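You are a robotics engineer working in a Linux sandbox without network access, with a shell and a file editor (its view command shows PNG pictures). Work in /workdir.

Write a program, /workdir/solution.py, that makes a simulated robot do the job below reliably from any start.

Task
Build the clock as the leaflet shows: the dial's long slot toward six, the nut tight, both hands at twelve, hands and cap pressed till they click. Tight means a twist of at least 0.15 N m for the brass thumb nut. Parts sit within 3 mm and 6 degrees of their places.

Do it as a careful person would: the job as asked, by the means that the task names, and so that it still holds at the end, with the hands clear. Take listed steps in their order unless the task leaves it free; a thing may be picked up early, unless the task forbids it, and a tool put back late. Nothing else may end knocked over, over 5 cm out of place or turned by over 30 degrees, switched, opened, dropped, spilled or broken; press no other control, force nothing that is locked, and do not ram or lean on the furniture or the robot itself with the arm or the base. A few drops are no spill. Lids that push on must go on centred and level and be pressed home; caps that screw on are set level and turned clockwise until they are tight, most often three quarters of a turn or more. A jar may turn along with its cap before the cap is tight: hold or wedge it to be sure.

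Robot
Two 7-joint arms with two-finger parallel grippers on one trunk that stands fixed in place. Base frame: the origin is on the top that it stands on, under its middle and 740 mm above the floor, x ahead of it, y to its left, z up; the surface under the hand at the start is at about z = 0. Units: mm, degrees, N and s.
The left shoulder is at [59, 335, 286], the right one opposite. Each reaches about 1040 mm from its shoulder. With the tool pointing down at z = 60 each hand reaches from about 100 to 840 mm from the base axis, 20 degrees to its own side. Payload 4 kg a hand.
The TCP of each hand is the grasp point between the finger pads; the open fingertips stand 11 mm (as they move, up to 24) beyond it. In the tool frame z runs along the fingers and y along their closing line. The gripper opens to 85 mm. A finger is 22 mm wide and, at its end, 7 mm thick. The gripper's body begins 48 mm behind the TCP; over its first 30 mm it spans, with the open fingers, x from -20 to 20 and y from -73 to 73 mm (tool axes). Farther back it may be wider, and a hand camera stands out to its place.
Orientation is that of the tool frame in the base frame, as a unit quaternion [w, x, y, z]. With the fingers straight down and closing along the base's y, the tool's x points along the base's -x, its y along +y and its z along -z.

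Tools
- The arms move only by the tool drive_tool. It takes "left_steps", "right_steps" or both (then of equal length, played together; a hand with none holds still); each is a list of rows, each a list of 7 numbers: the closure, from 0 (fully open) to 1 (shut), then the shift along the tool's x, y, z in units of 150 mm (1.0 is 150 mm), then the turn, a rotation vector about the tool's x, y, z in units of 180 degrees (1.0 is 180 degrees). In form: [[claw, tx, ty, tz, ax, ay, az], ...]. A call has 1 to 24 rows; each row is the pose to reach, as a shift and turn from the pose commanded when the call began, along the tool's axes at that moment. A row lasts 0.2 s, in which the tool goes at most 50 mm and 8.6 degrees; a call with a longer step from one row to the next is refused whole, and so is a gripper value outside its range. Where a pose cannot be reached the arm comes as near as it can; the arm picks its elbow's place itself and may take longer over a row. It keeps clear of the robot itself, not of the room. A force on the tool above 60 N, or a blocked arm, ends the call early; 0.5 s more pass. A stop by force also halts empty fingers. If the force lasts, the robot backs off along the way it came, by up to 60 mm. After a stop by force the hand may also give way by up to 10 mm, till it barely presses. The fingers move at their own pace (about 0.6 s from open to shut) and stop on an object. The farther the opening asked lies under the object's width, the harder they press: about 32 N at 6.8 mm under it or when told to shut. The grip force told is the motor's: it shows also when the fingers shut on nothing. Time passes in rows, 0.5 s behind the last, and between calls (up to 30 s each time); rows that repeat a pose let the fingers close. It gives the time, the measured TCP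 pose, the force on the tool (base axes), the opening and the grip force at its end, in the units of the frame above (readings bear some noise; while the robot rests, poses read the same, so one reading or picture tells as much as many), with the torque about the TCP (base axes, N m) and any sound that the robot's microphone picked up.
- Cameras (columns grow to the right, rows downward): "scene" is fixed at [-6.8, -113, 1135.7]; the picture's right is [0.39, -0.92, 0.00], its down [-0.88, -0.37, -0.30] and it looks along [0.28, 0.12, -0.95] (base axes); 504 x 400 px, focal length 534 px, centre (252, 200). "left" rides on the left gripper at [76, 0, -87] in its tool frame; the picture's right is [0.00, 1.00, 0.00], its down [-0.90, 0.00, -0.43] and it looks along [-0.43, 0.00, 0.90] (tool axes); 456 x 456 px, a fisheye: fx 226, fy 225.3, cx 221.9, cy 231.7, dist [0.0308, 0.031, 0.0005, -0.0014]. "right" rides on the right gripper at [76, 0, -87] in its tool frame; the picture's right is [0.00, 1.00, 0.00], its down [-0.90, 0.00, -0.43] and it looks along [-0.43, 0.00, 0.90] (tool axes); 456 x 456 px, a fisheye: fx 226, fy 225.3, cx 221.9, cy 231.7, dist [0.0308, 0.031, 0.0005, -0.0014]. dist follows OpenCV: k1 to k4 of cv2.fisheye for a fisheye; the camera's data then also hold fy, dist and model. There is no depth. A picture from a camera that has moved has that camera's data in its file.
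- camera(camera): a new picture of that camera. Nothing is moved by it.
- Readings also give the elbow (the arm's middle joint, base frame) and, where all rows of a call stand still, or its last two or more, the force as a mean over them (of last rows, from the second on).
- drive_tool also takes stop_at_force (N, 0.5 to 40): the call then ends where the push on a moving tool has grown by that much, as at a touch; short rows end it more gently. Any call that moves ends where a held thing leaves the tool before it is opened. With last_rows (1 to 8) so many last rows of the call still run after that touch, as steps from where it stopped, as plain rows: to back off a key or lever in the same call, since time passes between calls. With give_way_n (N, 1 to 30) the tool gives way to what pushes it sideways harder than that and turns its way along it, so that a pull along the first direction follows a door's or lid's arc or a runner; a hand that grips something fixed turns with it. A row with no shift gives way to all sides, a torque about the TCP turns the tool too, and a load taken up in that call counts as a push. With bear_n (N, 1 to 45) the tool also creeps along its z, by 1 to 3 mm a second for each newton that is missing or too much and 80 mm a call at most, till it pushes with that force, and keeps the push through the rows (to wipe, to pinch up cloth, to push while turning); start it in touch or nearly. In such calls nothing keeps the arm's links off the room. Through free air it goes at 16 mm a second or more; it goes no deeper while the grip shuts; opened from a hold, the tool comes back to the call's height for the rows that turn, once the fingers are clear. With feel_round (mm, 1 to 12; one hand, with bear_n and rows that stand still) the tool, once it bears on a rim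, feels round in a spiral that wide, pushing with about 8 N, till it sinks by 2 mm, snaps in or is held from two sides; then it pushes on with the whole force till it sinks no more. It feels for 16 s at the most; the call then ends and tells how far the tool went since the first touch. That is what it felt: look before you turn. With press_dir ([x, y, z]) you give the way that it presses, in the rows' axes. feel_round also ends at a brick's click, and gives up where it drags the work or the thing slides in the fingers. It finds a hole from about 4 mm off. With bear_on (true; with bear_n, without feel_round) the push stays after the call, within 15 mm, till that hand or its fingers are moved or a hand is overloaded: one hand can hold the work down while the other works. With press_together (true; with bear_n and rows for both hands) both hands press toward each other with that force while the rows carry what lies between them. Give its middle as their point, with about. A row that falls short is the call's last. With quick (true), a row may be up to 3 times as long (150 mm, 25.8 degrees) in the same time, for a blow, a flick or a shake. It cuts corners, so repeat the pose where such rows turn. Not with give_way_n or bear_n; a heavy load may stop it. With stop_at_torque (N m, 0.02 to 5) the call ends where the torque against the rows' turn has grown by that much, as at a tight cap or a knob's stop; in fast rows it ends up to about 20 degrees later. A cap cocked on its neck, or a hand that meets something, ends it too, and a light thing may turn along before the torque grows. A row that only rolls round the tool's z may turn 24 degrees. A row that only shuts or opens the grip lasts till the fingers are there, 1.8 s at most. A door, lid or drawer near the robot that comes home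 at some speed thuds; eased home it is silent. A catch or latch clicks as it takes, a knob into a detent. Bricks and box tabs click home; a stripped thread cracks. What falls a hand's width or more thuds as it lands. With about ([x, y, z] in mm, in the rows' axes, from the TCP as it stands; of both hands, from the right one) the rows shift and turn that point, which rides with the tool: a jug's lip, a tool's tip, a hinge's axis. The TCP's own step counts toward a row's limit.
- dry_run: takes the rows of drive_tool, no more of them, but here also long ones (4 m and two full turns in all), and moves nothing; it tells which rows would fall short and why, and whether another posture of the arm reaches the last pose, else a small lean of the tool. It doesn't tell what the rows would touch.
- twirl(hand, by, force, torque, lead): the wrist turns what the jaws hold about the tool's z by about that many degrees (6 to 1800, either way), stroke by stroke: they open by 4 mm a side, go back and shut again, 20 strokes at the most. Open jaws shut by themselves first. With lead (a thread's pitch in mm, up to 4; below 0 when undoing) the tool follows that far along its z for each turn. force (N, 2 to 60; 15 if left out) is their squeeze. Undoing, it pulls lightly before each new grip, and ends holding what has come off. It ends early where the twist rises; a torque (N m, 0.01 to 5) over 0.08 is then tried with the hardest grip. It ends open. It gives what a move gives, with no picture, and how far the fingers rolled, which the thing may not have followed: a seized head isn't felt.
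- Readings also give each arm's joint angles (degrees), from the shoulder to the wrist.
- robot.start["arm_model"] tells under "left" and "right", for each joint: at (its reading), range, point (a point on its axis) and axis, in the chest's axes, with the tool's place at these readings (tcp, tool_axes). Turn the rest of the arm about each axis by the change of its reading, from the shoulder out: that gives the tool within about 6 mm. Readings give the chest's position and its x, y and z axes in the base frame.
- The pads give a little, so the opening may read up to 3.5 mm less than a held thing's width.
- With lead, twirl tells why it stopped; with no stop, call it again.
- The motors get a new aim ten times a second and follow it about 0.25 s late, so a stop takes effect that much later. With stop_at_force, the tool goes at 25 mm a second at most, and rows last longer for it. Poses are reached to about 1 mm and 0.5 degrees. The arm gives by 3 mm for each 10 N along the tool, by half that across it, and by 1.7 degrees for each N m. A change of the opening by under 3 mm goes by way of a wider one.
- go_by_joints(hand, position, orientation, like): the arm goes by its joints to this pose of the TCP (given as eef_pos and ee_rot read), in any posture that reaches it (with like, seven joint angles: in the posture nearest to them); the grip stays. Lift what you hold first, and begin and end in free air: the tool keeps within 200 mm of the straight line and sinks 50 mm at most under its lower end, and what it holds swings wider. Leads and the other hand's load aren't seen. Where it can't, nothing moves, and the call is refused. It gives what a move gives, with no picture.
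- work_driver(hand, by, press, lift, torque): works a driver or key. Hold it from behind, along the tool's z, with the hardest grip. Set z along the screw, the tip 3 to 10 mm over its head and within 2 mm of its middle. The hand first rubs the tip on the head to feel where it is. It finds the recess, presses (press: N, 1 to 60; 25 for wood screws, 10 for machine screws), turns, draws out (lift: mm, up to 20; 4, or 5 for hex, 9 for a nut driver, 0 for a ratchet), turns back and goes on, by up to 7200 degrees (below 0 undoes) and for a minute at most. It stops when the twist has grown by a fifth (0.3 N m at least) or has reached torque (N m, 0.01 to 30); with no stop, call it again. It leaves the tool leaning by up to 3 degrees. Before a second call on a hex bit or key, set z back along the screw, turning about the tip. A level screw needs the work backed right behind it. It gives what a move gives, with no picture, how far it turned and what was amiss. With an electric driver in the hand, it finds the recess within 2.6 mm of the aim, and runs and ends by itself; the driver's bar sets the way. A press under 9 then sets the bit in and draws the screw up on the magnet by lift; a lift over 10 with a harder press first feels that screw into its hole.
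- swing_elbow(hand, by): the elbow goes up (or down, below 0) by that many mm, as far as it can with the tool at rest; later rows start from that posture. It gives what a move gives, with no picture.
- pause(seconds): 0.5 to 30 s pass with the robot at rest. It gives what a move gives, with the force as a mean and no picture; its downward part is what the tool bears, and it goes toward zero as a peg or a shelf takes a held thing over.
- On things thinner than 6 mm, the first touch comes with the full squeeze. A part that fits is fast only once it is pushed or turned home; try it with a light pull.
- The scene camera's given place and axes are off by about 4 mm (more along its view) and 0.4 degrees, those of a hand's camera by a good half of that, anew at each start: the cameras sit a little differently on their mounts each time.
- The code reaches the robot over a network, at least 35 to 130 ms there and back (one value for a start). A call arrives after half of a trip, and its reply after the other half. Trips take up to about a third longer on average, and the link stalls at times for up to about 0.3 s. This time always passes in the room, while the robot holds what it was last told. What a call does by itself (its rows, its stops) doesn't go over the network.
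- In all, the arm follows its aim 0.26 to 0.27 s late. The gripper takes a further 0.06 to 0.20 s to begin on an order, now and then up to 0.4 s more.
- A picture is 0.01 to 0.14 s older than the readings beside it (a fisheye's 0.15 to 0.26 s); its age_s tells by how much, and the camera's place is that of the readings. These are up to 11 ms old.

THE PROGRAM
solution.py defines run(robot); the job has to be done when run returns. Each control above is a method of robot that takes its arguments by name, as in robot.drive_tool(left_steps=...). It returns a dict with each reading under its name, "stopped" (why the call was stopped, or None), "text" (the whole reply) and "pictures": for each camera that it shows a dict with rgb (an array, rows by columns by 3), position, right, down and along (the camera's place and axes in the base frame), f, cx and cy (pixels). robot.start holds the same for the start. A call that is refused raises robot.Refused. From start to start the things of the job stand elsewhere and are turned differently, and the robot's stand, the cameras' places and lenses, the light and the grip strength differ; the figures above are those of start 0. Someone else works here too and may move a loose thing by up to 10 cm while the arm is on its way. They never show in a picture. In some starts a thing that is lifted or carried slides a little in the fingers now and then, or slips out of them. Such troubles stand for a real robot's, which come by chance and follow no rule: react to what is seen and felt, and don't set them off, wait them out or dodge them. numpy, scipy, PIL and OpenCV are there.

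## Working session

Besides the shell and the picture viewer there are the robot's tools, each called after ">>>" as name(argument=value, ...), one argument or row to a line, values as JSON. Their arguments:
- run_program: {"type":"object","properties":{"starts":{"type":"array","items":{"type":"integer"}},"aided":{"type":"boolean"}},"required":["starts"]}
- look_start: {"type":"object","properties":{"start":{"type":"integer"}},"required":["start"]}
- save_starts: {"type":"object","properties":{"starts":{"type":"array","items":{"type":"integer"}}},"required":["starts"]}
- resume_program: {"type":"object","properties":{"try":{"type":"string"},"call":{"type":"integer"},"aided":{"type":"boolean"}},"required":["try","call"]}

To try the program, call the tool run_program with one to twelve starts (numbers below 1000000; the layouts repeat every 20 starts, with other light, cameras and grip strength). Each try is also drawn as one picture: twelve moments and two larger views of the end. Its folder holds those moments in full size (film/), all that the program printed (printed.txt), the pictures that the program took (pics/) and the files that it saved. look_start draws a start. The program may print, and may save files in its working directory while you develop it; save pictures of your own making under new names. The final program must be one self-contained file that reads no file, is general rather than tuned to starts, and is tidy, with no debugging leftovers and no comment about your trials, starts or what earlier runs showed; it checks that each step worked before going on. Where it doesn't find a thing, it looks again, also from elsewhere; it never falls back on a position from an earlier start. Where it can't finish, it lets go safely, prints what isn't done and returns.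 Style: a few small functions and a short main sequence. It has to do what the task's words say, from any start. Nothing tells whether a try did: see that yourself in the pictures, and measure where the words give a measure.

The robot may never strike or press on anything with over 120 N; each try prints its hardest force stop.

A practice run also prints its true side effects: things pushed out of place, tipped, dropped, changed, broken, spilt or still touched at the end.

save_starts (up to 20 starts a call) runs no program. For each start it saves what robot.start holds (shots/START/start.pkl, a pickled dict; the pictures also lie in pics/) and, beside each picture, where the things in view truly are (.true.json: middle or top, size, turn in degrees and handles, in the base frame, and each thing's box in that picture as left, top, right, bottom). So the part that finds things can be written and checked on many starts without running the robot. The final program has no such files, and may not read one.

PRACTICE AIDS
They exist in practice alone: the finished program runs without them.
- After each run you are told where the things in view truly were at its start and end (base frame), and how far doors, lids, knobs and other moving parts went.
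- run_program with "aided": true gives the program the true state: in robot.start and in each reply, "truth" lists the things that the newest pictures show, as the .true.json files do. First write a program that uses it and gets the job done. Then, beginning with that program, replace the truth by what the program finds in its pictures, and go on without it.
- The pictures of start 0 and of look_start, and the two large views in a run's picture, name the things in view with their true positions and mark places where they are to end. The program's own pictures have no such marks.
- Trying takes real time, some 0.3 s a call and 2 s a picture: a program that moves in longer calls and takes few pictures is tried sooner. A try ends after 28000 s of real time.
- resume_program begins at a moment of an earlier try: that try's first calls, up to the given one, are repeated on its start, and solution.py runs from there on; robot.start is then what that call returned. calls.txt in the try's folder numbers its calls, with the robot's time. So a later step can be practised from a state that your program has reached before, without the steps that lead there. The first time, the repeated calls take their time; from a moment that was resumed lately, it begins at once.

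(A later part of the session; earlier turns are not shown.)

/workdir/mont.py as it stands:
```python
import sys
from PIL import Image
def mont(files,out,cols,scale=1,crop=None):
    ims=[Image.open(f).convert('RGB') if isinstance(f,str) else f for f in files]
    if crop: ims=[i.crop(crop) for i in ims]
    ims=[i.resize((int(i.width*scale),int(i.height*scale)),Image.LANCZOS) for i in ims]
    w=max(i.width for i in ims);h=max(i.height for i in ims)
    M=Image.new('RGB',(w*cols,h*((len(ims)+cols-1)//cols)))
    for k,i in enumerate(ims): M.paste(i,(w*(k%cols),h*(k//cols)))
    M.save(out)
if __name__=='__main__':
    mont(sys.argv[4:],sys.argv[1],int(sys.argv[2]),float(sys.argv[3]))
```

```bash
cd /workdir; ls; wc -l src/*.py t/*.py
```

```text
base0.py
build.py
data
dd.py
dv.py
kin0.py
lib.py
lib0.py
mont.py
parts_px.py
pics
runs
shots
solution.py
src
start0
t
tab.py
v
  161 src/a_geo.py
  158 src/b_arm.py
  147 src/c_plan.py
  100 src/d_see.py
  151 src/e_parts.py
   80 src/f_back.py
   27 t/cal.py
   35 t/collect.py
   35 t/e1.py
   12 t/e2.py
   23 t/e3.py
   10 t/e4.py
    7 t/e5.py
   22 t/e6.py
   25 t/e7.py
   17 t/e8.py
   25 t/e9.py
   38 t/fc.py
   62 t/fitcal.py
   44 t/fitcal2.py
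   12 t/h.py
   15 t/k1.py
    9 t/k2.py
   19 t/tb.py
   15 t/tp.py
 1249 total
```

```bash
cd /workdir; cat src/a_geo.py src/b_arm.py
```

```text
"""Builds the sand dollar clock: dial, nut, twelve beads, hour hand, minute hand, cap.

Lengths are in mm, angles in degrees, forces in N.  A pose is a 4 x 4 matrix in the base frame.
"""
import itertools
from dataclasses import dataclass
from functools import cached_property

import cv2
import numpy as np
from scipy import ndimage
from scipy.optimize import least_squares
from scipy.spatial.transform import Rotation

X, Y, Z = np.eye(3)


class Trouble(Exception):
    """A step did not work."""


# ---------------------------------------------------------------- geometry

def norm(v):
    return np.linalg.norm(v, axis=-1)


def unit(v):
    return v / np.maximum(norm(v), 1e-9)[..., None]


def wrap(angle, period=360):
    return (angle + period / 2) % period - period / 2


def heading(angle):
    """Level unit vectors at these angles from the x axis."""
    a = np.radians(angle)
    return np.stack([np.cos(a), np.sin(a), np.zeros_like(a)], -1)


def bearing(v):
    return np.degrees(np.arctan2(v[..., 1], v[..., 0]))


def angle_between(a, b):
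    return np.degrees(np.arccos(np.clip(np.sum(unit(a) * unit(b), -1), -1, 1)))


def pose(shift=(0, 0, 0), turn=(0, 0, 0)):
    """The pose with this origin and this rotation vector."""
    m = np.eye(4)
    m[:3, :3] = Rotation.from_rotvec(np.array(turn, float), degrees=True).as_matrix()
    m[:3, 3] = shift
    return m


def turn_of(m):
    return Rotation.from_matrix(m[..., :3, :3]).as_rotvec(degrees=True)


def inverse(m):
    return np.linalg.inv(m)


def apply(m, points):
    return points @ np.swapaxes(m[..., :3, :3], -1, -2) + (m[..., None, :3, 3] if m.ndim > 2 else m[:3, 3])


def shifted(m, by):
    m = m.copy()
    m[..., :3, 3] += by
    return m


def pointing(yaw, lean=0.0, toward=0.0):
    """A tool that points down, its camera facing along yaw, its wrist leaning toward a bearing."""
    return pose(turn=lean * heading(toward + 90)) @ pose(turn=yaw * Z) @ pose(turn=180 * Y)


def aimed(attitude, target, at=(0, 0, 0)):
    """The tool pose with this attitude that has the target at the point `at` of the tool frame."""
    m = attitude.copy()
    m[..., :3, 3] = target - attitude[..., :3, :3] @ np.array(at, float)
    return m


def circle(radius, z=0.0, count=24):
    return radius * heading(np.arange(count) * 360 / count) + z * Z


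def grid(*axes):
    return np.stack(np.meshgrid(*axes, indexing='ij'), -1).reshape(-1, len(axes)).astype(float)


# ---------------------------------------------------------------- pictures

class View:
    """A hand camera's picture.  `mount` is that camera's correction, shared by all its pictures."""

    def __init__(self, picture, mount, tool, width):
        self.rgb = np.asarray(picture['rgb'], np.float32)
        self.given = pose(picture['position'])
        self.given[:3, :3] = np.array([picture['right'], picture['down'], picture['along']]).T
        self.focal = np.array([picture['f'], picture['fy']])
        self.centre = np.array([picture['cx'], picture['cy']])
        self.dist = np.array(picture['dist'])
        self.mount, self.tool, self.width = mount, tool, width

    @property
    def frame(self):
        return self.given @ pose(self.mount[:3], self.mount[3:])

    @property
    def origin(self):
        return self.frame[:3, 3]

    def stretch(self, theta):
        return 1 + np.polyval([*self.dist[::-1], 0], theta ** 2)

    def project(self, points):
        frame = self.frame
        v = (points - frame[:3, 3]) @ frame[:3, :3]
        off = np.maximum(norm(v[..., :2]), 1e-9)
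        theta = np.arctan2(off, v[..., 2])
        return self.centre + self.focal * v[..., :2] * (theta * self.stretch(theta) / off)[..., None]

    def rays(self, pixels):
        v = (pixels - self.centre) / self.focal
        theta = norm(v)
        for _ in range(10):
            theta = norm(v) / self.stretch(theta)
        return np.concatenate([unit(v) * np.sin(theta)[..., None], np.cos(theta)[..., None]], -1) @ self.frame[:3, :3].T

    def shows(self, pixels):
        """Which of these pixels lie in the picture and are not taken up by the hand itself."""
        column, row = np.moveaxis(np.round(pixels).astype(int), -1, 0)
        height, width = self.free.shape
        return self.free[np.clip(row, 0, height - 1), np.clip(column, 0, width - 1)] > 0

    @cached_property
    def free(self):
        free = np.zeros(self.rgb.shape[:2], np.uint8)
        cv2.circle(free, tuple(int(c) for c in self.centre), 250, 1, -1)
        free[:3] = free[-3:] = free[:, :3] = free[:, -3:] = 0
        for block in hand_blocks(self.width):
            cv2.fillConvexPoly(free, cv2.convexHull(self.project(apply(self.tool, block)).round().astype(np.int32)), 0)
        return free

    def hit(self, pixels, z):
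        """Where these pixels' rays meet the level plane at height z."""
        rays, origin = self.rays(pixels), self.origin
        return origin + rays * ((z - origin[2]) / np.minimum(rays[..., 2], -1e-3))[..., None]


def sample(image, pixels):
    """The image's values between its pixels."""
    flat = pixels.reshape(-1, 2).astype(np.float32)
    padded = np.resize(flat, (-(-len(flat) // 1024), 1024, 2))
    values = cv2.remap(image.astype(np.float32), padded, None, cv2.INTER_CUBIC, borderMode=cv2.BORDER_REPLICATE)
    return values.reshape(-1, *image.shape[2:])[:len(flat)].reshape(pixels.shape[:-1] + image.shape[2:])


# ---------------------------------------------------------------- the arms

UPPER_ARM, FOREARM, WRIST_TO_TCP = 420.8, 314.3, 309.5
CAMERA = np.array([76.0, 0.0, -87.0])
SWIVELS = np.arange(-75, 76, 12.5)


def tip_reach(width):
    """How far the fingertips stand beyond the TCP at this opening."""
    return np.sqrt(57.15 ** 2 - (width / 2 - 6) ** 2) - 32.85


def hand_blocks(width):
    """Corners, in the tool frame, of blocks that cover what the hand's camera sees of the hand."""
    tip, gap = tip_reach(width), width / 2
    half = [grid([-12, 12], [gap - 1, gap + 11], [tip + 1, tip - 38]),
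            np.vstack([grid([-15, 15], [gap - 1, gap + 23], [tip - 39]), grid([-21, 21], [0, gap + 36], [tip - 85])]),
            grid([-21, 21], [30, 78], [-45, -90]), grid([-21, 40], [0, 50], [-66, -95])]
    return half + [block * [1, -1, 1] for block in half]


def zyz(m):
    """The Euler angles of rotation matrices."""
    return np.degrees(np.stack([np.arctan2(m[..., 1, 2], m[..., 0, 2]), np.arccos(np.clip(m[..., 2, 2], -1, 1)),
                                np.arctan2(m[..., 2, 1], -m[..., 2, 0])], -1))


class Arm:
    """One arm with its gripper and camera.  `shared` holds the robot's latest reply."""

    def __init__(self, robot, name, shared):
        self.robot, self.name, self.shared = robot, name, shared
        model = robot.start['arm_model'][name]
        self.side = 1 if name == 'left' else -1
        self.limit = np.array(model['range'])
        self.shoulder = np.array(robot.start['chest position']) + [*model['point'][0][:2], 0]
        self.signs = np.array([-1, 1, 1, 1, 1, 1, 1]) * np.where(np.arange(7) % 2, 1, self.side)
        self.mount = np.zeros(6)
        self.claw = 0.0
        self.aim = self.tool

    def read(self, key):
        return np.array(self.shared['reply'][f'{self.name}_{key}'], float)

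    @property
    def tool(self):
        m = pose(self.read('eef_pos'))
        m[:3, :3] = Rotation.from_quat(np.roll(self.read('ee_rot'), -1)).as_matrix()
        return m

    @property
    def width(self):
        return float(self.read('gripper_width'))

    def call(self, control, **arguments):
        self.shared['reply'] = getattr(self.robot, control)(**arguments)
        return self.shared['reply']

    def postures(self, tools):
        """Joint angles (poses, postures, 7) for tool poses, and each posture's room to its limits."""
        wrist = (tools[:, :3, 3] - WRIST_TO_TCP * tools[:, :3, 2] - self.shoulder)[:, None]
        span = np.clip(norm(wrist), 150, 734)[..., None]
        along = (UPPER_ARM ** 2 - FOREARM ** 2 + span ** 2) / (2 * span)
        side = unit(np.cross(Z, wrist))
        swing = heading(SWIVELS)
        outward = swing[:, :1] * np.cross(unit(wrist), side) + swing[:, 1:2] * side
        elbow = along * unit(wrist) + np.sqrt(np.maximum(UPPER_ARM ** 2 - along ** 2, 1)) * outward
        upper, fore = unit(elbow), unit(wrist - elbow)
        hinge = unit(np.cross(upper, fore))
        first = zyz(np.stack([np.cross(hinge, upper), hinge, upper], -1))
        last = zyz(np.stack([np.cross(hinge, fore), hinge, fore], -2) @ (tools[:, None, :3, :3] * [-1, -1, 1]))
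        q = np.concatenate([first, angle_between(upper, fore)[..., None], last], -1) * self.signs
        room = np.minimum(q - self.limit[:, 0], self.limit[:, 1] - q)
        room[..., 3] = np.minimum(room[..., 3] * 2, q[..., 3] - 18)
        return q, np.minimum(room.min(-1), elbow[..., 2] / 4)

    def tools_at(self, joints):
        """The tool poses at these joint angles."""
        m = np.tile(pose(self.shoulder), (len(joints), 1, 1))
        for i, length in enumerate([0, UPPER_ARM, 0, FOREARM, 0, WRIST_TO_TCP, 0]):
            turn = np.outer(joints[:, i] * self.signs[i], Y if i % 2 else Z)
            m[:, :3, :3] = m[:, :3, :3] @ Rotation.from_rotvec(turn, degrees=True).as_matrix()
            m[:, :3, 3] += length * m[:, :3, 2]
        return m @ pose(turn=180 * Z)

    def rows(self, goal, pace=40.0, count=1):
        """Rows of drive_tool along the straight line to a pose, at most `pace` long each."""
        change = inverse(self.aim) @ goal
        shift, turn = change[:3, 3], turn_of(change)
        count = int(np.ceil(max(count, norm(shift) / pace, norm(turn) / 7)))
        return [[self.claw, *(shift * k / count / 150), *(turn * k / count / 180)] for k in range(1, count + 1)]

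    def drive(self, rows, **options):
        return drive({self: rows}, **options)

    def line(self, goal, pace=40.0, **options):
        """Moves straight to a pose; tells whether something stopped the hand."""
        return move({self: goal}, pace, **options)

    def miss(self, goal):
        """How far the tool is from a pose; a degree counts as a mm."""
        change = inverse(self.tool) @ goal
        return max(norm(change[:3, 3]), norm(turn_of(change)))

    def settle(self, goal, within=0.25):
        """Moves to a nearby pose and trims away what the readings show to be left."""
        for _ in range(4):
            if self.miss(goal) < within or self.line(goal):
                break

    def open(self, width):
        self.claw = float(np.clip(1 - width / 85, 0, 1))
        self.drive([[self.claw, 0, 0, 0, 0, 0, 0]])

    def roll(self, by, rise=0.0):
        """Turns the tool about its own axis, after drawing it back along that axis."""
        if rise:
            self.line(self.aim @ pose(-rise * Z))
        count = int(abs(by) // 23) + 1
        self.drive([[self.claw, 0, 0, 0, 0, 0, by * k / count / 180] for k in range(1, count + 1)])

    def look(self):
        return View(self.robot.camera(camera=self.name)['pictures'][self.name], self.mount, self.tool, self.width)

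    def swing(self, goal, joints):
        quaternion = np.roll(Rotation.from_matrix(goal[:3, :3]).as_quat(), 1)
        self.call('go_by_joints', hand=self.name, position=goal[:3, 3].tolist(),
                  orientation=quaternion.tolist(), like=joints.tolist())
        self.aim = goal if self.miss(goal) < 2.5 else self.tool


def drive(rows, **options):
    """Plays rows for one hand or both, and keeps track of the poses that are then commanded."""
    steps = {f'{arm.name}_steps': np.array(rows[arm], float).tolist() for arm in rows}
    reply = next(iter(rows)).call('drive_tool', **steps, **options)
    for arm in rows:
        path = np.vstack([np.zeros(6), np.array(rows[arm])[:, 1:]]) * np.repeat([150, 180], 3)
        if reply['stopped']:
            path = ndimage.zoom(path, (20, 1), order=1)
            change = inverse(arm.aim) @ arm.tool
            path = path[:norm(path - [*change[:3, 3], *turn_of(change)]).argmin() + 1]
        arm.aim = arm.aim @ pose(path[-1, :3], path[-1, 3:])
        astray = arm.miss(arm.aim) > 4 + norm(arm.read('contact_force')) / 2
        if astray or 'now the measured one' in str(reply['stopped']) or 'bear_n' in options:
            arm.aim = arm.tool
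    return reply


def move(goals, pace=40.0, **options):
    """Moves hands straight to their poses, in step; tells whether something stopped them."""
    for _ in range(4):
        count = max(len(arm.rows(goals[arm], pace)) for arm in goals)
        stopped = drive({arm: arm.rows(goals[arm], pace, count)[:24] for arm in goals}, **options)['stopped']
        if stopped or count <= 24:
            break
    return bool(stopped)
```

```bash
cd /workdir; cat src/c_plan.py src/d_see.py
```

```text
# ---------------------------------------------------------------- keeping clear

def solid(centre, top, half=(0, 0), radius=0.0, yaw=0.0):
    """An upright prism on the table: a rectangle with these half sizes, grown by a radius."""
    return [centre[0], centre[1], half[0], half[1], radius, yaw, top]


ROBOT_SOLIDS = [solid((0, 0), 55, radius=54), solid((-20, 0), 110, (92, 20), 14), solid((-60, 0), 700, (60, 0), 28),
                solid((50, 330), 340, (10, 0), 56), solid((50, -330), 340, (10, 0), 56)]


def distance_to(solids, points):
    """Each point's distance to the nearest solid or the table; below zero inside."""
    nearest = points[..., 2].copy()
    for x, y, half_x, half_y, radius, yaw, top in solids:
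        c, s, _ = heading(yaw)
        dx, dy = points[..., 0] - x, points[..., 1] - y
        u, v = np.abs(c * dx + s * dy) - half_x, np.abs(c * dy - s * dx) - half_y
        aside = np.hypot(np.maximum(u, 0), np.maximum(v, 0)) + np.minimum(np.maximum(u, v), 0) - radius
        above = points[..., 2] - top
        outside = np.hypot(np.maximum(aside, 0), np.maximum(above, 0))
        nearest = np.minimum(nearest, outside + np.minimum(np.maximum(aside, above), 0))
    return nearest


def hand_spheres(width):
    """Spheres (x, y, z, radius) in the tool frame that outline fingers, linkage, camera and wrist."""
    tip, gap = tip_reach(width), width / 2
    half = np.vstack([grid([-11, 0, 11], [gap, gap + 7], [tip], [0]),
                      grid([-10, 10], [gap + 1, gap + 7], [tip - 11, tip - 24], [1.5]),
                      grid([-7, 7], [gap + 8], [tip - 43], [10]),
                      grid([-7, 7], [gap + 20], [tip - 60], [13]),
                      grid([0], [44 + gap / 4], [-58, -80], [22]),
                      grid([62], [28], [-160], [28])])
    return np.vstack([half, half * [1, -1, 1, 1], grid([0], [0], [-90, -130, -180, -240, -310], [48]),
                      [[*CAMERA, 14], [84, 0, -103, 26], [50, 0, -120, 25]]])


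def clearance(tools, width, solids):
    spheres = hand_spheres(width)
    return (distance_to(solids, apply(tools, spheres[:, :3])) - spheres[:, 3]).min(-1)


def lean_of(tools):
    return angle_between(tools[..., :3, 2], -Z)


def posture_costs(arm, routes, travel=1 / 40):
    """Joint angles at the start of each route (a few poses linked by straight lines) and their cost."""
    count, length = routes.shape[:2]
    joints, room = arm.postures(routes.reshape(-1, 4, 4))
    joints, room = joints.reshape(count, length, -1, 7), room.reshape(count, length, -1).min(1)
    jump = np.abs(joints - joints[:, :1]).max((1, 3))
    cost = (np.maximum(28 - room, 0) / 5 + np.abs(SWIVELS) / 40 + np.maximum(jump - 30, 0) / 15
            + np.maximum(15 - np.abs(joints[..., 5]).min(1), 0) / 5
            + np.abs(joints[:, 0] - arm.read('joint angles')).max(-1) * travel)
    return joints[:, 0], np.where((room > 7) & (jump < 90), cost, np.inf)


def swing_to(arm, goal, joints, solids):
    """Takes the hand to a pose, over the top if the direct way is not clear; tells whether it got there."""
    here, now = arm.tool, arm.read('joint angles')
    steps = np.linspace(0, 1, 25)
    change = inverse(here) @ goal
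    straight = np.array([here @ pose(change[:3, 3] * t, turn_of(change) * t) for t in steps])
    wanted = min(clearance(np.array([here, goal]), arm.width, solids).min() - 1, 25)
    if np.abs(joints - now).max() < 35 and clearance(straight, arm.width, solids).min() > wanted:
        arm.line(goal)
        return arm.miss(goal) < 5
    for height in (115, 150, 200, 260):
        start, end = (shifted(m, max(height - m[2, 3], 0) * Z) for m in (here, goal))
        options, room = arm.postures(np.array([start, end]))
        ends = [options[i, np.abs(options[i] - q).sum(-1).argmin()] for i, q in enumerate((now, joints))]
        way = arm.tools_at(ends[0] + np.outer(steps, ends[1] - ends[0]))
        if clearance(way, arm.width, solids).min() > min(wanted, 20) and way[:, 2, 3].min() > 100:
            break
    if start[2, 3] > here[2, 3] + 3:
        arm.line(start)
    for legs in (1, 3):
        try:
            for q in np.linspace(arm.read('joint angles'), ends[1], legs + 1)[1:-1]:
                arm.swing(arm.tools_at(q[None])[0], q)
            arm.swing(end, ends[1])
            break
        except arm.robot.Refused as why:
            print("REFUSED", legs, why, now.round(), ends[1].round())  # DEBUG
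            continue
    if arm.miss(end) < 5 and end[2, 3] > goal[2, 3] + 1:
        arm.line(goal)
    return arm.miss(goal) < 5


def go(arm, routes, costs, solids):
    """Takes the hand to the start of the cheapest route that it can follow; returns that route's index."""
    routes = np.array(routes)
    routes = routes[:, None] if routes.ndim == 3 else routes
    costs = np.array(np.broadcast_to(costs, len(routes)), float)
    for _ in range(5):
        usable = np.flatnonzero(np.isfinite(costs))
        if not len(usable):
            break
        joints, effort = posture_costs(arm, routes[usable])
        total = effort + costs[usable, None]
        i, j = np.unravel_index(total.argmin(), total.shape)
        if not np.isfinite(total[i, j]):
            break
        chosen = usable[i]
        if swing_to(arm, routes[chosen, 0], joints[i, j], solids):
            return chosen
        costs += 8 * np.exp(-norm(turn_of(inverse(routes[chosen, 0]) @ routes[:, 0])) / 40)
    raise Trouble(f'the {arm.name} hand cannot get there')


LEANS = [(0, 0)] + list(itertools.product((12, 24, 36, 48), range(0, 360, 30)))
ATTITUDES = np.array([pointing(yaw, *lean) for yaw in range(0, 360, 20) for lean in LEANS])


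def look_at(arm, target, at, solids, yaw=None):
    """A picture with the target at the point `at` of the tool frame, from a clear and easy pose."""
    tools = aimed(ATTITUDES, target, at)
    costs = np.where(clearance(tools, arm.width, solids) > 12, lean_of(tools) / 5, np.inf)
    if yaw is not None:
        costs += angle_between(-tools[:, :3, 0], heading(yaw)) / 6
    go(arm, tools, costs, solids)
    return arm.look()


def park(arm, solids):
    """Takes a hand out of the other one's way."""
    spot = np.array([330, 520 * arm.side, 260])
    if norm(arm.tool[:3, 3] - spot) > 40:
        tools = aimed(ATTITUDES, spot)
        go(arm, tools, lean_of(tools) / 3, solids)


def look_around(arm, target, solids):
    """Six pictures from above a point, between which the wrist turns through nearly a full circle."""
    tools = aimed(ATTITUDES, target, (0, 0, 125))
    go(arm, tools, np.where(clearance(tools, arm.width, solids) > 12, lean_of(tools) / 3, np.inf), solids)
    views = []
    way = 1 if arm.read('joint angles')[6] < 0 else -1
    for k, joint in enumerate(way * np.linspace(-150, 150, 6)):
        arm.roll((joint - arm.read('joint angles')[6]) * arm.side, -30 * (k == 3))
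        views.append(arm.look())
    return views


# ---------------------------------------------------------------- fitting outlines to pictures

BRIGHT, RED, BLUE, LOCAL = np.ones(3) / 3, X, Z, np.zeros(3)


def find_edges(view, points, tangents, mix, reach):
    """Near these points of an outline, the pixels where a mix of colours rises most steeply outward.

    The mix LOCAL stands for the difference between the colours outside and inside.
    """
    pixels = view.project(points)
    normals = unit((view.project(points + 0.1 * tangents) - pixels)[:, ::-1] * [-1, 1])
    steps = np.arange(-reach - 1, reach + 1.1, 0.25)
    colours = sample(view.rgb, pixels[:, None] + steps[:, None] * normals[:, None])
    mix = np.where(mix.any(1)[:, None], mix, unit(colours[:, -4:].mean(1) - colours[:, :4].mean(1)))
    slope = ndimage.gaussian_filter1d(np.sum(colours * mix[:, None], -1), 2, order=1)[:, 4:-4]
    peak = slope.argmax(1)
    inside = np.clip(peak, 1, slope.shape[1] - 2)
    a, b, c = (slope[np.arange(len(peak)), inside + k] for k in (-1, 0, 1))
    offset = steps[inside + 4] + 0.125 * (a - c) / np.minimum(a - 2 * b + c, -1e-6)
    shown = view.shows(pixels - 2 * normals) & view.shows(pixels + 2 * normals)
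    return pixels + offset[:, None] * normals, normals, shown & (peak == inside) & (b > 0.6), shown


def fit_pose(views, outline, start, spread, frame=None, reaches=(4, 3, 2, 1.5)):
    """Moves a thing until outline(view, pose), given in the thing's own frame, lies on the pictures' edges.

    `spread` tells how far it may shift and turn along the axes of `frame`; six more numbers let the
    camera's mount change too.  Returns the pose and the share of the outline in view that has an edge.
    """
    frame = start if frame is None else frame
    mount, values = views[0].mount.copy(), np.zeros(len(spread))
    stiffness = np.diag(1 / np.array(spread, float) ** 2)

    def place(trial):
        if len(trial) > 6:
            views[0].mount[:] = mount + trial[6:]
        return frame @ pose(trial[:3], trial[3:6]) @ inverse(frame) @ start

    for reach in reaches:
        now, found, shown = place(values), [], 0
        for view in views:
            points, tangents, mix = outline(view, now)
            pixels, normals, good, seen = find_edges(view, apply(now, points), tangents @ now[:3, :3].T, mix, reach)
            found.append((view, points[good], pixels[good], normals[good]))
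            shown += seen.sum()

        def misses(trial):
            at = place(trial)
            return np.concatenate([np.sum((v.project(apply(at, p)) - u) * n, -1) for v, p, u, n in found])

        for _ in range(4):
            miss = misses(values)
            slope = np.array([(misses(values + step) - miss) * 1e3 for step in np.eye(len(values)) / 1e3])
            weighted = slope / (1 + (4 * miss / reach) ** 2)
            values -= np.linalg.solve(weighted @ slope.T + stiffness, weighted @ miss + stiffness @ values)
    return place(values), np.sum(np.abs(misses(values)) < 0.8) / max(shown, 20)


def rings(centres, radius, mix, count):
    """The outline of level circles."""
    spokes = circle(1, 0, count)
    points = (np.reshape(centres, (-1, 1, 3)) + radius * spokes).reshape(-1, 3)
    return points, np.resize(np.cross(Z, spokes), points.shape), np.resize(mix, points.shape)


def joined(*outlines):
    return [np.vstack(part) for part in zip(*outlines)]


def sight(eye, target):
    """Axes right, down and along of a straight look at a target."""
    along = unit(target - eye)
    right = unit(np.cross(along, [0.6, 0.8, 0.05]))
    return np.array([right, np.cross(along, right), along])


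def silhouette(pieces, view, at, spacing=1.0):
    """The outline of a body made of convex pieces, as this picture shows it at this pose."""
    eye = apply(inverse(at), view.origin)
    axes = sight(eye, pieces[0].mean(0))

    def flat(points):
        v = (points - eye) @ axes.T
        return (100 * v[:, :2] / v[:, 2:]).astype(np.float32)

    loops = [piece[cv2.convexHull(flat(piece), clockwise=True, returnPoints=False)[:, 0]] for piece in pieces]
    outlines = []
    for loop in loops:
        closed = np.vstack([loop, loop[:1]])
        way = np.append(0, np.cumsum(norm(np.diff(flat(closed), axis=0))))
        stops = np.arange(0, way[-1], spacing * 100 / norm(eye))
        points = np.stack([np.interp(stops, way, column) for column in closed.T], -1)
        tangents = unit(np.diff(closed, axis=0))[np.searchsorted(way, stops, 'right') - 1]
        free = np.array([all(cv2.pointPolygonTest(flat(other), tuple(map(float, p)), True) < -0.5
                             for other in loops if other is not loop) for p in flat(points)])
        outlines.append((points[free], tangents[free], np.zeros((free.sum(), 3))))
    return joined(*outlines)
```

```bash
cd /workdir; cat src/e_parts.py src/f_back.py; cat dd.py; cat t/h.py; cat build.py
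```

```text
# ---------------------------------------------------------------- the small parts

def shares(rgb):
    """Red, green and blue as shares of their sum."""
    return np.moveaxis((rgb + 5) / (rgb.sum(-1, keepdims=True) + 15), -1, 0)


def is_green(rgb):
    r, g, b = shares(rgb)
    return (g - np.maximum(r, b) > 0.045) & (b - r < 0.08)


def is_blue(rgb):
    r, g, b = shares(rgb)
    return b - np.maximum(r, g) > 0.15


def is_red(rgb):
    r, g, b = shares(rgb)
    return (r - 2 * g + b > 0.1) & (r - b > 0.12)


def is_brass(rgb):
    r, g, b = shares(rgb)
    return (g - b > 0.185) & (r > g - 0.02) & (r - 2 * g + b < 0.03)


def is_black(rgb):
    r, g, b = shares(rgb)
    grey = rgb.mean(-1).astype(np.uint8)
    return (grey < 0.58 * cv2.medianBlur(grey, len(grey) // 10 * 2 + 1)) & (np.abs(r - b) < 0.1)


def lathed(*profile, count=24):
    return np.vstack([circle(radius, z, count) for radius, z in profile])


def pointer(radius, root, shoulder, widest, length):
    """A clock hand: its hub, and its blade along x."""
    edge = np.array([[5, root, 0], [shoulder, widest, 0], [length, 0.1, 0]])
    blade = np.vstack([edge, edge * [1, -1, 1]])
    return [lathed((radius, 0), (radius, 6.5)), np.vstack([blade, blade + 1.2 * Z])]


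@dataclass(eq=False)
class Kind:
    """A kind of part.  Its frame lies in the middle of its foot, with z up along its axis."""
    name: str
    coloured: object
    pieces: list

    def __post_init__(self):
        self.points = np.vstack(self.pieces)
        self.radius, self.height = self.pieces[0][:, 0].max(), self.pieces[0][:, 2].max()
        self.middle = self.height / 2 * Z
        self.has_blade = len(self.pieces) > 1
        self.span = norm(self.points - self.middle).max()

    def outline(self, view, at):
        return silhouette(self.pieces, view, at)


BEAD = [lathed((7.8, 0), (9, 1.2), (9, 13), (8.2, 16), (6, 18.2), (3, 19))]
ORANGE, BLUE_BEAD, GREEN = (Kind(f'{name} bead', test, BEAD) for name, test in
                            (('orange', is_red), ('blue', is_blue), ('green', is_green)))
NUT = Kind('nut', is_brass, [lathed((12.2, 0), (12.2, 9), count=12)])
CAP = Kind('cap', is_brass, [lathed((7, 0), (7, 9), (4, 12))])
HOUR = Kind('hour hand', is_black, pointer(8, 2.7, 35, 4.5, 50))
MINUTE = Kind('minute hand', is_red, pointer(8, 2, 54, 3.5, 72))

BEARINGS = heading(np.arange(0, 360, 10.0))[:, :2]


def attitudes_of(kind):
    """The ways in which a part may lie."""
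    if kind.has_blade:
        angles = grid(np.arange(0, 360, 4), np.arange(-30, 31, 10), np.arange(-180, 180, 22.5))
        return Rotation.from_euler('ZYX', angles, degrees=True).as_matrix()
    angles = grid(np.arange(0, 360, 10), np.arange(0, 91 if kind is NUT else 181, 10))
    return Rotation.from_euler('ZY', angles, degrees=True).as_matrix()


def blob(kind, view, near):
    """Rays to the outline of the patch in a part's colour that lies nearest to a point, or None."""
    ticks = np.arange(-kind.span - 30, kind.span + 30, 0.5)
    points = (near + grid(ticks, ticks) @ sight(view.origin, near)[:2]).reshape(len(ticks), len(ticks), 3)
    pixels = view.project(points)
    mask = kind.coloured(sample(view.rgb, pixels).clip(0, 255)) & view.shows(pixels)
    mask = cv2.morphologyEx(mask.astype(np.uint8), cv2.MORPH_OPEN, np.ones((2, 2), np.uint8))
    found = []
    for contour in cv2.findContours(mask, cv2.RETR_EXTERNAL, cv2.CHAIN_APPROX_NONE)[0]:
        area = cv2.contourArea(cv2.convexHull(contour)) / 4
        if 0.5 < area / (kind.span * kind.radius * 3) < 2.6:
            found.append(points[contour[:, 0, 1], contour[:, 0, 0]])
    best = min(found, key=lambda rim: norm(rim.mean(0) - near), default=None)
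    return None if best is None else unit(best - view.origin)


def meeting_point(origins, rays, height):
    """The point nearest to some rays; where they leave it open, it lies at this height."""
    across = np.eye(3) - rays[:, :, None] * rays[:, None]
    pull = 0.002 * np.outer(Z, Z)
    return np.linalg.solve(across.sum(0) + pull, np.einsum('nij,nj->i', across, origins) + pull @ Z * height)


def guess_poses(kind, views, near):
    """Poses of a part, and how badly each matches the extent of its patches in the pictures."""
    rims = [(view.origin, rim) for view in views for rim in [blob(kind, view, near)] if rim is not None]
    if not rims:
        return np.zeros((0, 4, 4)), np.zeros(0)
    centre = meeting_point(np.array([eye for eye, _ in rims]), unit(np.array([rim.mean(0) for _, rim in rims])), near[2])
    turns = attitudes_of(kind)
    pivot = (kind.points.max(0) + kind.points.min(0)) / 2
    bodies = centre + (kind.points - pivot) @ np.swapaxes(turns, 1, 2)
    misses, effects = [], []
    for eye, rim in rims:
        axes, distance = sight(eye, centre), norm(centre - eye)
        seen, expected = (distance * (v[..., :2] / v[..., 2:]).astype(np.float32) @ BEARINGS.T.astype(np.float32)
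                          for v in (rim @ axes.T, (bodies - eye) @ axes.T))
        misses.append(seen.max(0) - expected.max(1))
        effects.append(np.column_stack([BEARINGS @ axes[:2], np.ones(len(BEARINGS))]))
    misses, effects = np.hstack(misses), np.vstack(effects)
    changes = misses @ effects @ inverse(effects.T @ effects + np.diag([0, 0, 0.02, 10]))
    poses = np.tile(np.eye(4), (len(turns), 1, 1))
    poses[:, :3, :3], poses[:, :3, 3] = turns, centre + changes[:, :3] - turns @ pivot
    return poses, np.abs(misses - changes @ effects.T).mean(1)


def tilt_of(poses):
    return angle_between(poses[..., :3, 2], Z)


def measure(kind, views, near):
    """A loose part's pose from close pictures, and how well it fits."""
    poses, misfit = guess_poses(kind, views, near)
    best, best_score = None, 0
    for low, high in ((0, 1), (1, 60), (60, 125), (125, 181)):
        among = np.flatnonzero((tilt_of(poses) >= low) & (tilt_of(poses) < high))
        if len(among) and misfit[among].min() < misfit.min() + 0.5:
            i = among[misfit[among].argmin()]
            tipping = 0.01 if high == 1 else 10
            at, share = fit_pose(views, kind.outline, poses[i], (3, 3, 3, tipping, tipping, 10),
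                                 poses[i] @ pose(kind.middle), (2.5, 2, 1.5, 1.5))
            score = share - 0.3 * misfit[i] + (0.08 if high == 1 else -0.1 if tilt_of(at) > 125 else 0)
            DEBUG.append((high, round(float(tilt_of(at))), round(share, 2), round(misfit[i], 2)))  # DEBUG
            if score > best_score:
                best, best_score = at, score
    return best, best_score
DEBUG = []  # DEBUG


# ---------------------------------------------------------------- the back and the dial

BACK_TOP, BACK_RADIUS, HUB_TOP = 22.0, 124.0, 34.0
SOCKET_RING, SOCKET_RADIUS, SOCKET_FLOOR = 100.0, 9.45, 15.7
SOCKETS = SOCKET_RING * heading(-30.0 * np.arange(12))
FLAT = (10, 10, 0.01, 0.001, 0.001, 10)


def level(x, y, yaw, z=0.0):
    return pose((x, y, z), yaw * Z)


def plan_view(view, centre, half, step):
    """Points of a level square grid, their colours in the picture, and which of them it shows."""
    ticks = np.arange(-half, half + step / 2, step)
    points = centre + grid(ticks, ticks, [0]).reshape(len(ticks), len(ticks), 3)
    pixels = view.project(points)
    return points, sample(view.rgb, pixels).clip(0, 255), view.shows(pixels)


def warmth(rgb):
    """About 0 for the table, 0.13 for pine, 0.27 for oak and 0.4 for brass."""
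    r, _, b = shares(rgb)
    return r - b


def ring_mean(values, shown, step, inner, outer):
    """Around each cell, the mean of the shown values between two radii."""
    ticks = np.arange(-np.ceil(outer / step), np.ceil(outer / step) + 1) * step
    radius = np.hypot(*np.meshgrid(ticks, ticks))
    kernel = ((radius >= inner) & (radius <= outer)).astype(np.float32)
    total, count = (cv2.filter2D(v.astype(np.float32), -1, kernel / kernel.sum(), borderType=cv2.BORDER_CONSTANT)
                    for v in (values * shown, shown))
    return total / np.maximum(count, 0.45)


def back_outline(view, at, filled=()):
    """The back's rim and sockets.  Its x axis points to twelve; `filled` lists the hours that have a bead."""
    empty = np.setdiff1d(np.arange(12), filled)
    beads = [silhouette([BEAD[0][48:] + SOCKETS[hour] + SOCKET_FLOOR * Z], view, at, 3) for hour in filled]
    return joined(rings(BACK_TOP * Z, BACK_RADIUS, BLUE, 90),
                  rings(SOCKETS[empty] + BACK_TOP * Z, SOCKET_RADIUS, BRIGHT, 16), *beads)


def spot_back(view):
    """The rough pose of the oak back, up to a turn of whole hours; None if the picture lacks it."""
    points, rgb, shown = plan_view(view, view.origin * [1, 1, 0] + BACK_TOP * Z, 380, 2.5)
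    oak = np.clip(warmth(rgb) / 0.22, 0, 1) * ~is_red(rgb)
    score = ring_mean(oak, shown, 2.5, 100, 122) - ring_mean(oak, shown, 2.5, 127, 140)
    score += np.minimum(score, 0.5) + ring_mean(oak, shown, 2.5, 80, 122) - 1
    centre = points[np.unravel_index(score.argmax(), score.shape)]
    if score.max() < 0.4:
        return None
    turns = np.arange(0, 360, 1.5)
    pixels = view.project(centre + SOCKET_RING * heading(turns)[:, None] + circle(5, 0, 6))
    colour = np.log(sample(view.rgb, pixels).clip(0) + 20).mean(1)
    shown = view.shows(pixels).all(1)
    dark = norm(colour - np.percentile(colour[shown], [70, 50, 50], axis=0).diagonal())
    wave = np.sum((dark - dark[shown].mean()) * shown * np.exp(12j * np.radians(turns)))
    return level(*centre[:2], np.degrees(np.angle(wave)) / 12)


def turned_to_twelve(views, back):
    """The back's pose turned by whole hours so that its x axis points to the brass hanger."""
    patch = grid(np.arange(128, 148, 3), np.arange(-10, 11, 4), [1])
    options = [back @ level(0, 0, 30 * hour) for hour in range(12)]
    brass = np.zeros(12)
    for view in views:
        pixels = view.project(apply(np.array(options), patch))
        shown = view.shows(pixels) & (norm(view.hit(pixels, BACK_TOP)[..., :2] - back[:2, 3]) > BACK_RADIUS + 3)
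        brass += np.sum(is_brass(sample(view.rgb, pixels).clip(0)) & shown, 1) / np.maximum(shown.sum(1), 10)
    order = np.argsort(brass)
    return options[order[-1]], (brass[order[-1]] - brass[order[-2]]) / len(views)


def calibrate(views, back):
    """Corrects the mount of the camera that took these pictures of the back."""
    return fit_pose(views, back_outline, back, (*FLAT, 3, 3, 3, 0.25, 0.25, 0.1), reaches=(8, 6, 4, 2, 1.5))
import json,glob,numpy as np
from PIL import Image, ImageDraw
from lib import *
from mont import mont
np.set_printoptions(precision=2,suppress=True,linewidth=160)
CAMF=np.eye(4); CAMF[:3,3]=CAMERA; CAMF[:3,:3]=np.array([[0,1,0],[-.9026,0,-.4305],[-.4305,0,.9026]]).T
def loadpic(f,mount=None,width=85):
    c=json.load(open(f[:-4]+'.json')); c['rgb']=np.array(Image.open(f).convert('RGB'))
    v=View(c,np.zeros(6) if mount is None else mount,None,width); v.tool=v.given@inverse(CAMF); v.file=f; return v
def run9(s):
    d=f'data/009_start{s}'; log=json.load(open(d+'/log.json')); fs=sorted(glob.glob(d+'/pics/*.png'))[3:]
    assert len(fs)==len(log)
    M={'left':np.zeros(6),'right':np.zeros(6)}; out=[]
    for f,l in zip(fs,log):
        v=loadpic(f,M[l[1]]); v.tag,v.arm,v.target,v.tool=l[0],l[1],np.array(l[3]),np.array(l[4]); v.width=85 if v.tag in('over','cal','dial') else 32; out.append(v)
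    return out
def img(v): return Image.fromarray(np.clip(v.rgb if hasattr(v,'rgb') else v,0,255).astype(np.uint8))
def overlay(v,pts,scale=2,crop=None,col='red'):
    im=img(v); 
    if crop is None: crop=(0,0,im.width,im.height)
    im=im.crop(crop); im=im.resize((im.width*scale,im.height*scale),Image.BICUBIC); D=ImageDraw.Draw(im)
    for p,c in (pts if isinstance(pts,list) else [(pts,col)]):
        for x,y in np.reshape(p,(-1,2)):
            x=(x+.5-crop[0])*scale;y=(y+.5-crop[1])*scale; D.point([x,y],fill=c); D.point([x+1,y],fill=c)
    return im
def around(v,p,half):
    u=v.project(np.array(p,float)).round().astype(int); return (u[0]-half,u[1]-half,u[0]+half,u[1]+half)
import pickle
class Fake:
    def __init__(s,n):
        s.start=pickle.load(open(f'shots/{n}/start.pkl','rb'))
        s.sh={'reply':s.start}; s.L=Arm(s,'left',s.sh); s.R=Arm(s,'right',s.sh)
def truth(n):
    out={}
    for f in glob.glob(f'shots/{n}/pics/*.true.json'):
        for t in [x for x in json.load(open(f)).values() if isinstance(x,list)][0]: out[(t['name'],tuple(t['centre']))]=t
    return list(out.values())
def tfind(T,key): return [t for t in T if key in t['name']][0]
def backof(T):
    t=tfind(T,'oak'); yaw=t['yaw']+90; return np.array([*t['centre'][:2],22])-12.5*heading(yaw),yaw
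def cal9(s):
    V=run9(s); out={}
    for arm in('left','right'):
        C=[v for v in V if v.arm==arm and v.tag=='cal']; B=[spot_back(v) for v in C]
        C=[v for v,b in zip(C,B) if b is not None and norm(b[:2,3]-B[-1][:2,3])<15]
        b,q=calibrate(C,B[-1]); b,m=turned_to_twelve(C,b); out[arm]=(b,q,m)
    return V,out
KINDS=dict(orange=ORANGE,blue=BLUE_BEAD,green=GREEN,nut=NUT,cap=CAP,hour=HOUR,minute=MINUTE)
def showfit(v,k,at,half=26,scale=4,near=None):
    if at is None: return overlay(v,[],scale,around(v,near,half))
    return overlay(v,[(v.project(apply(at,k.outline(v,at)[0])),'cyan')],scale,around(v,apply(at,(k.points.max(0)+k.points.min(0))/2),half))
np.set_printoptions(precision=1,suppress=True,linewidth=160)
def say(tag,*arms):
    r=arms[0].shared['reply']
    print(tag,r['stopped'] or '',*[f"{a.tool[:3,3].round(1)} F{a.read('contact_force')} w{a.width}" for a in arms])
def setup(robot):
    sh={'reply':robot.start}; A=Arm(robot,'left',sh),Arm(robot,'right',sh)
    for a in A: a.claw=float(np.clip(1-a.width/85,0,1))
    return A
def text(a): print('   TEXT',' | '.join(l for l in a.shared['reply']['text'].splitlines() if not l.startswith(('left_','right_','chest','time'))))
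def tr(a,key): print([(t['name'],t['centre'],t['yaw'],t['tilt']) for t in a.shared['reply'].get('truth',[]) if key in t['name']])
def mounts0(L,R):
    L.mount[:]=[-0.79, -0.75, 1.04, -0.33, 0.59, 0.03]; R.mount[:]=[1.32, 1.56, 2.49, -0.34, -0.02, 0.01]
import sys,glob
src=''.join(open(f).read() for f in sorted(glob.glob('src/*.py')))
open('lib.py','w').write(src)
for f in sys.argv[1:]: src+='\n\n'+open(f).read()
open('solution.py','w').write(src)
```

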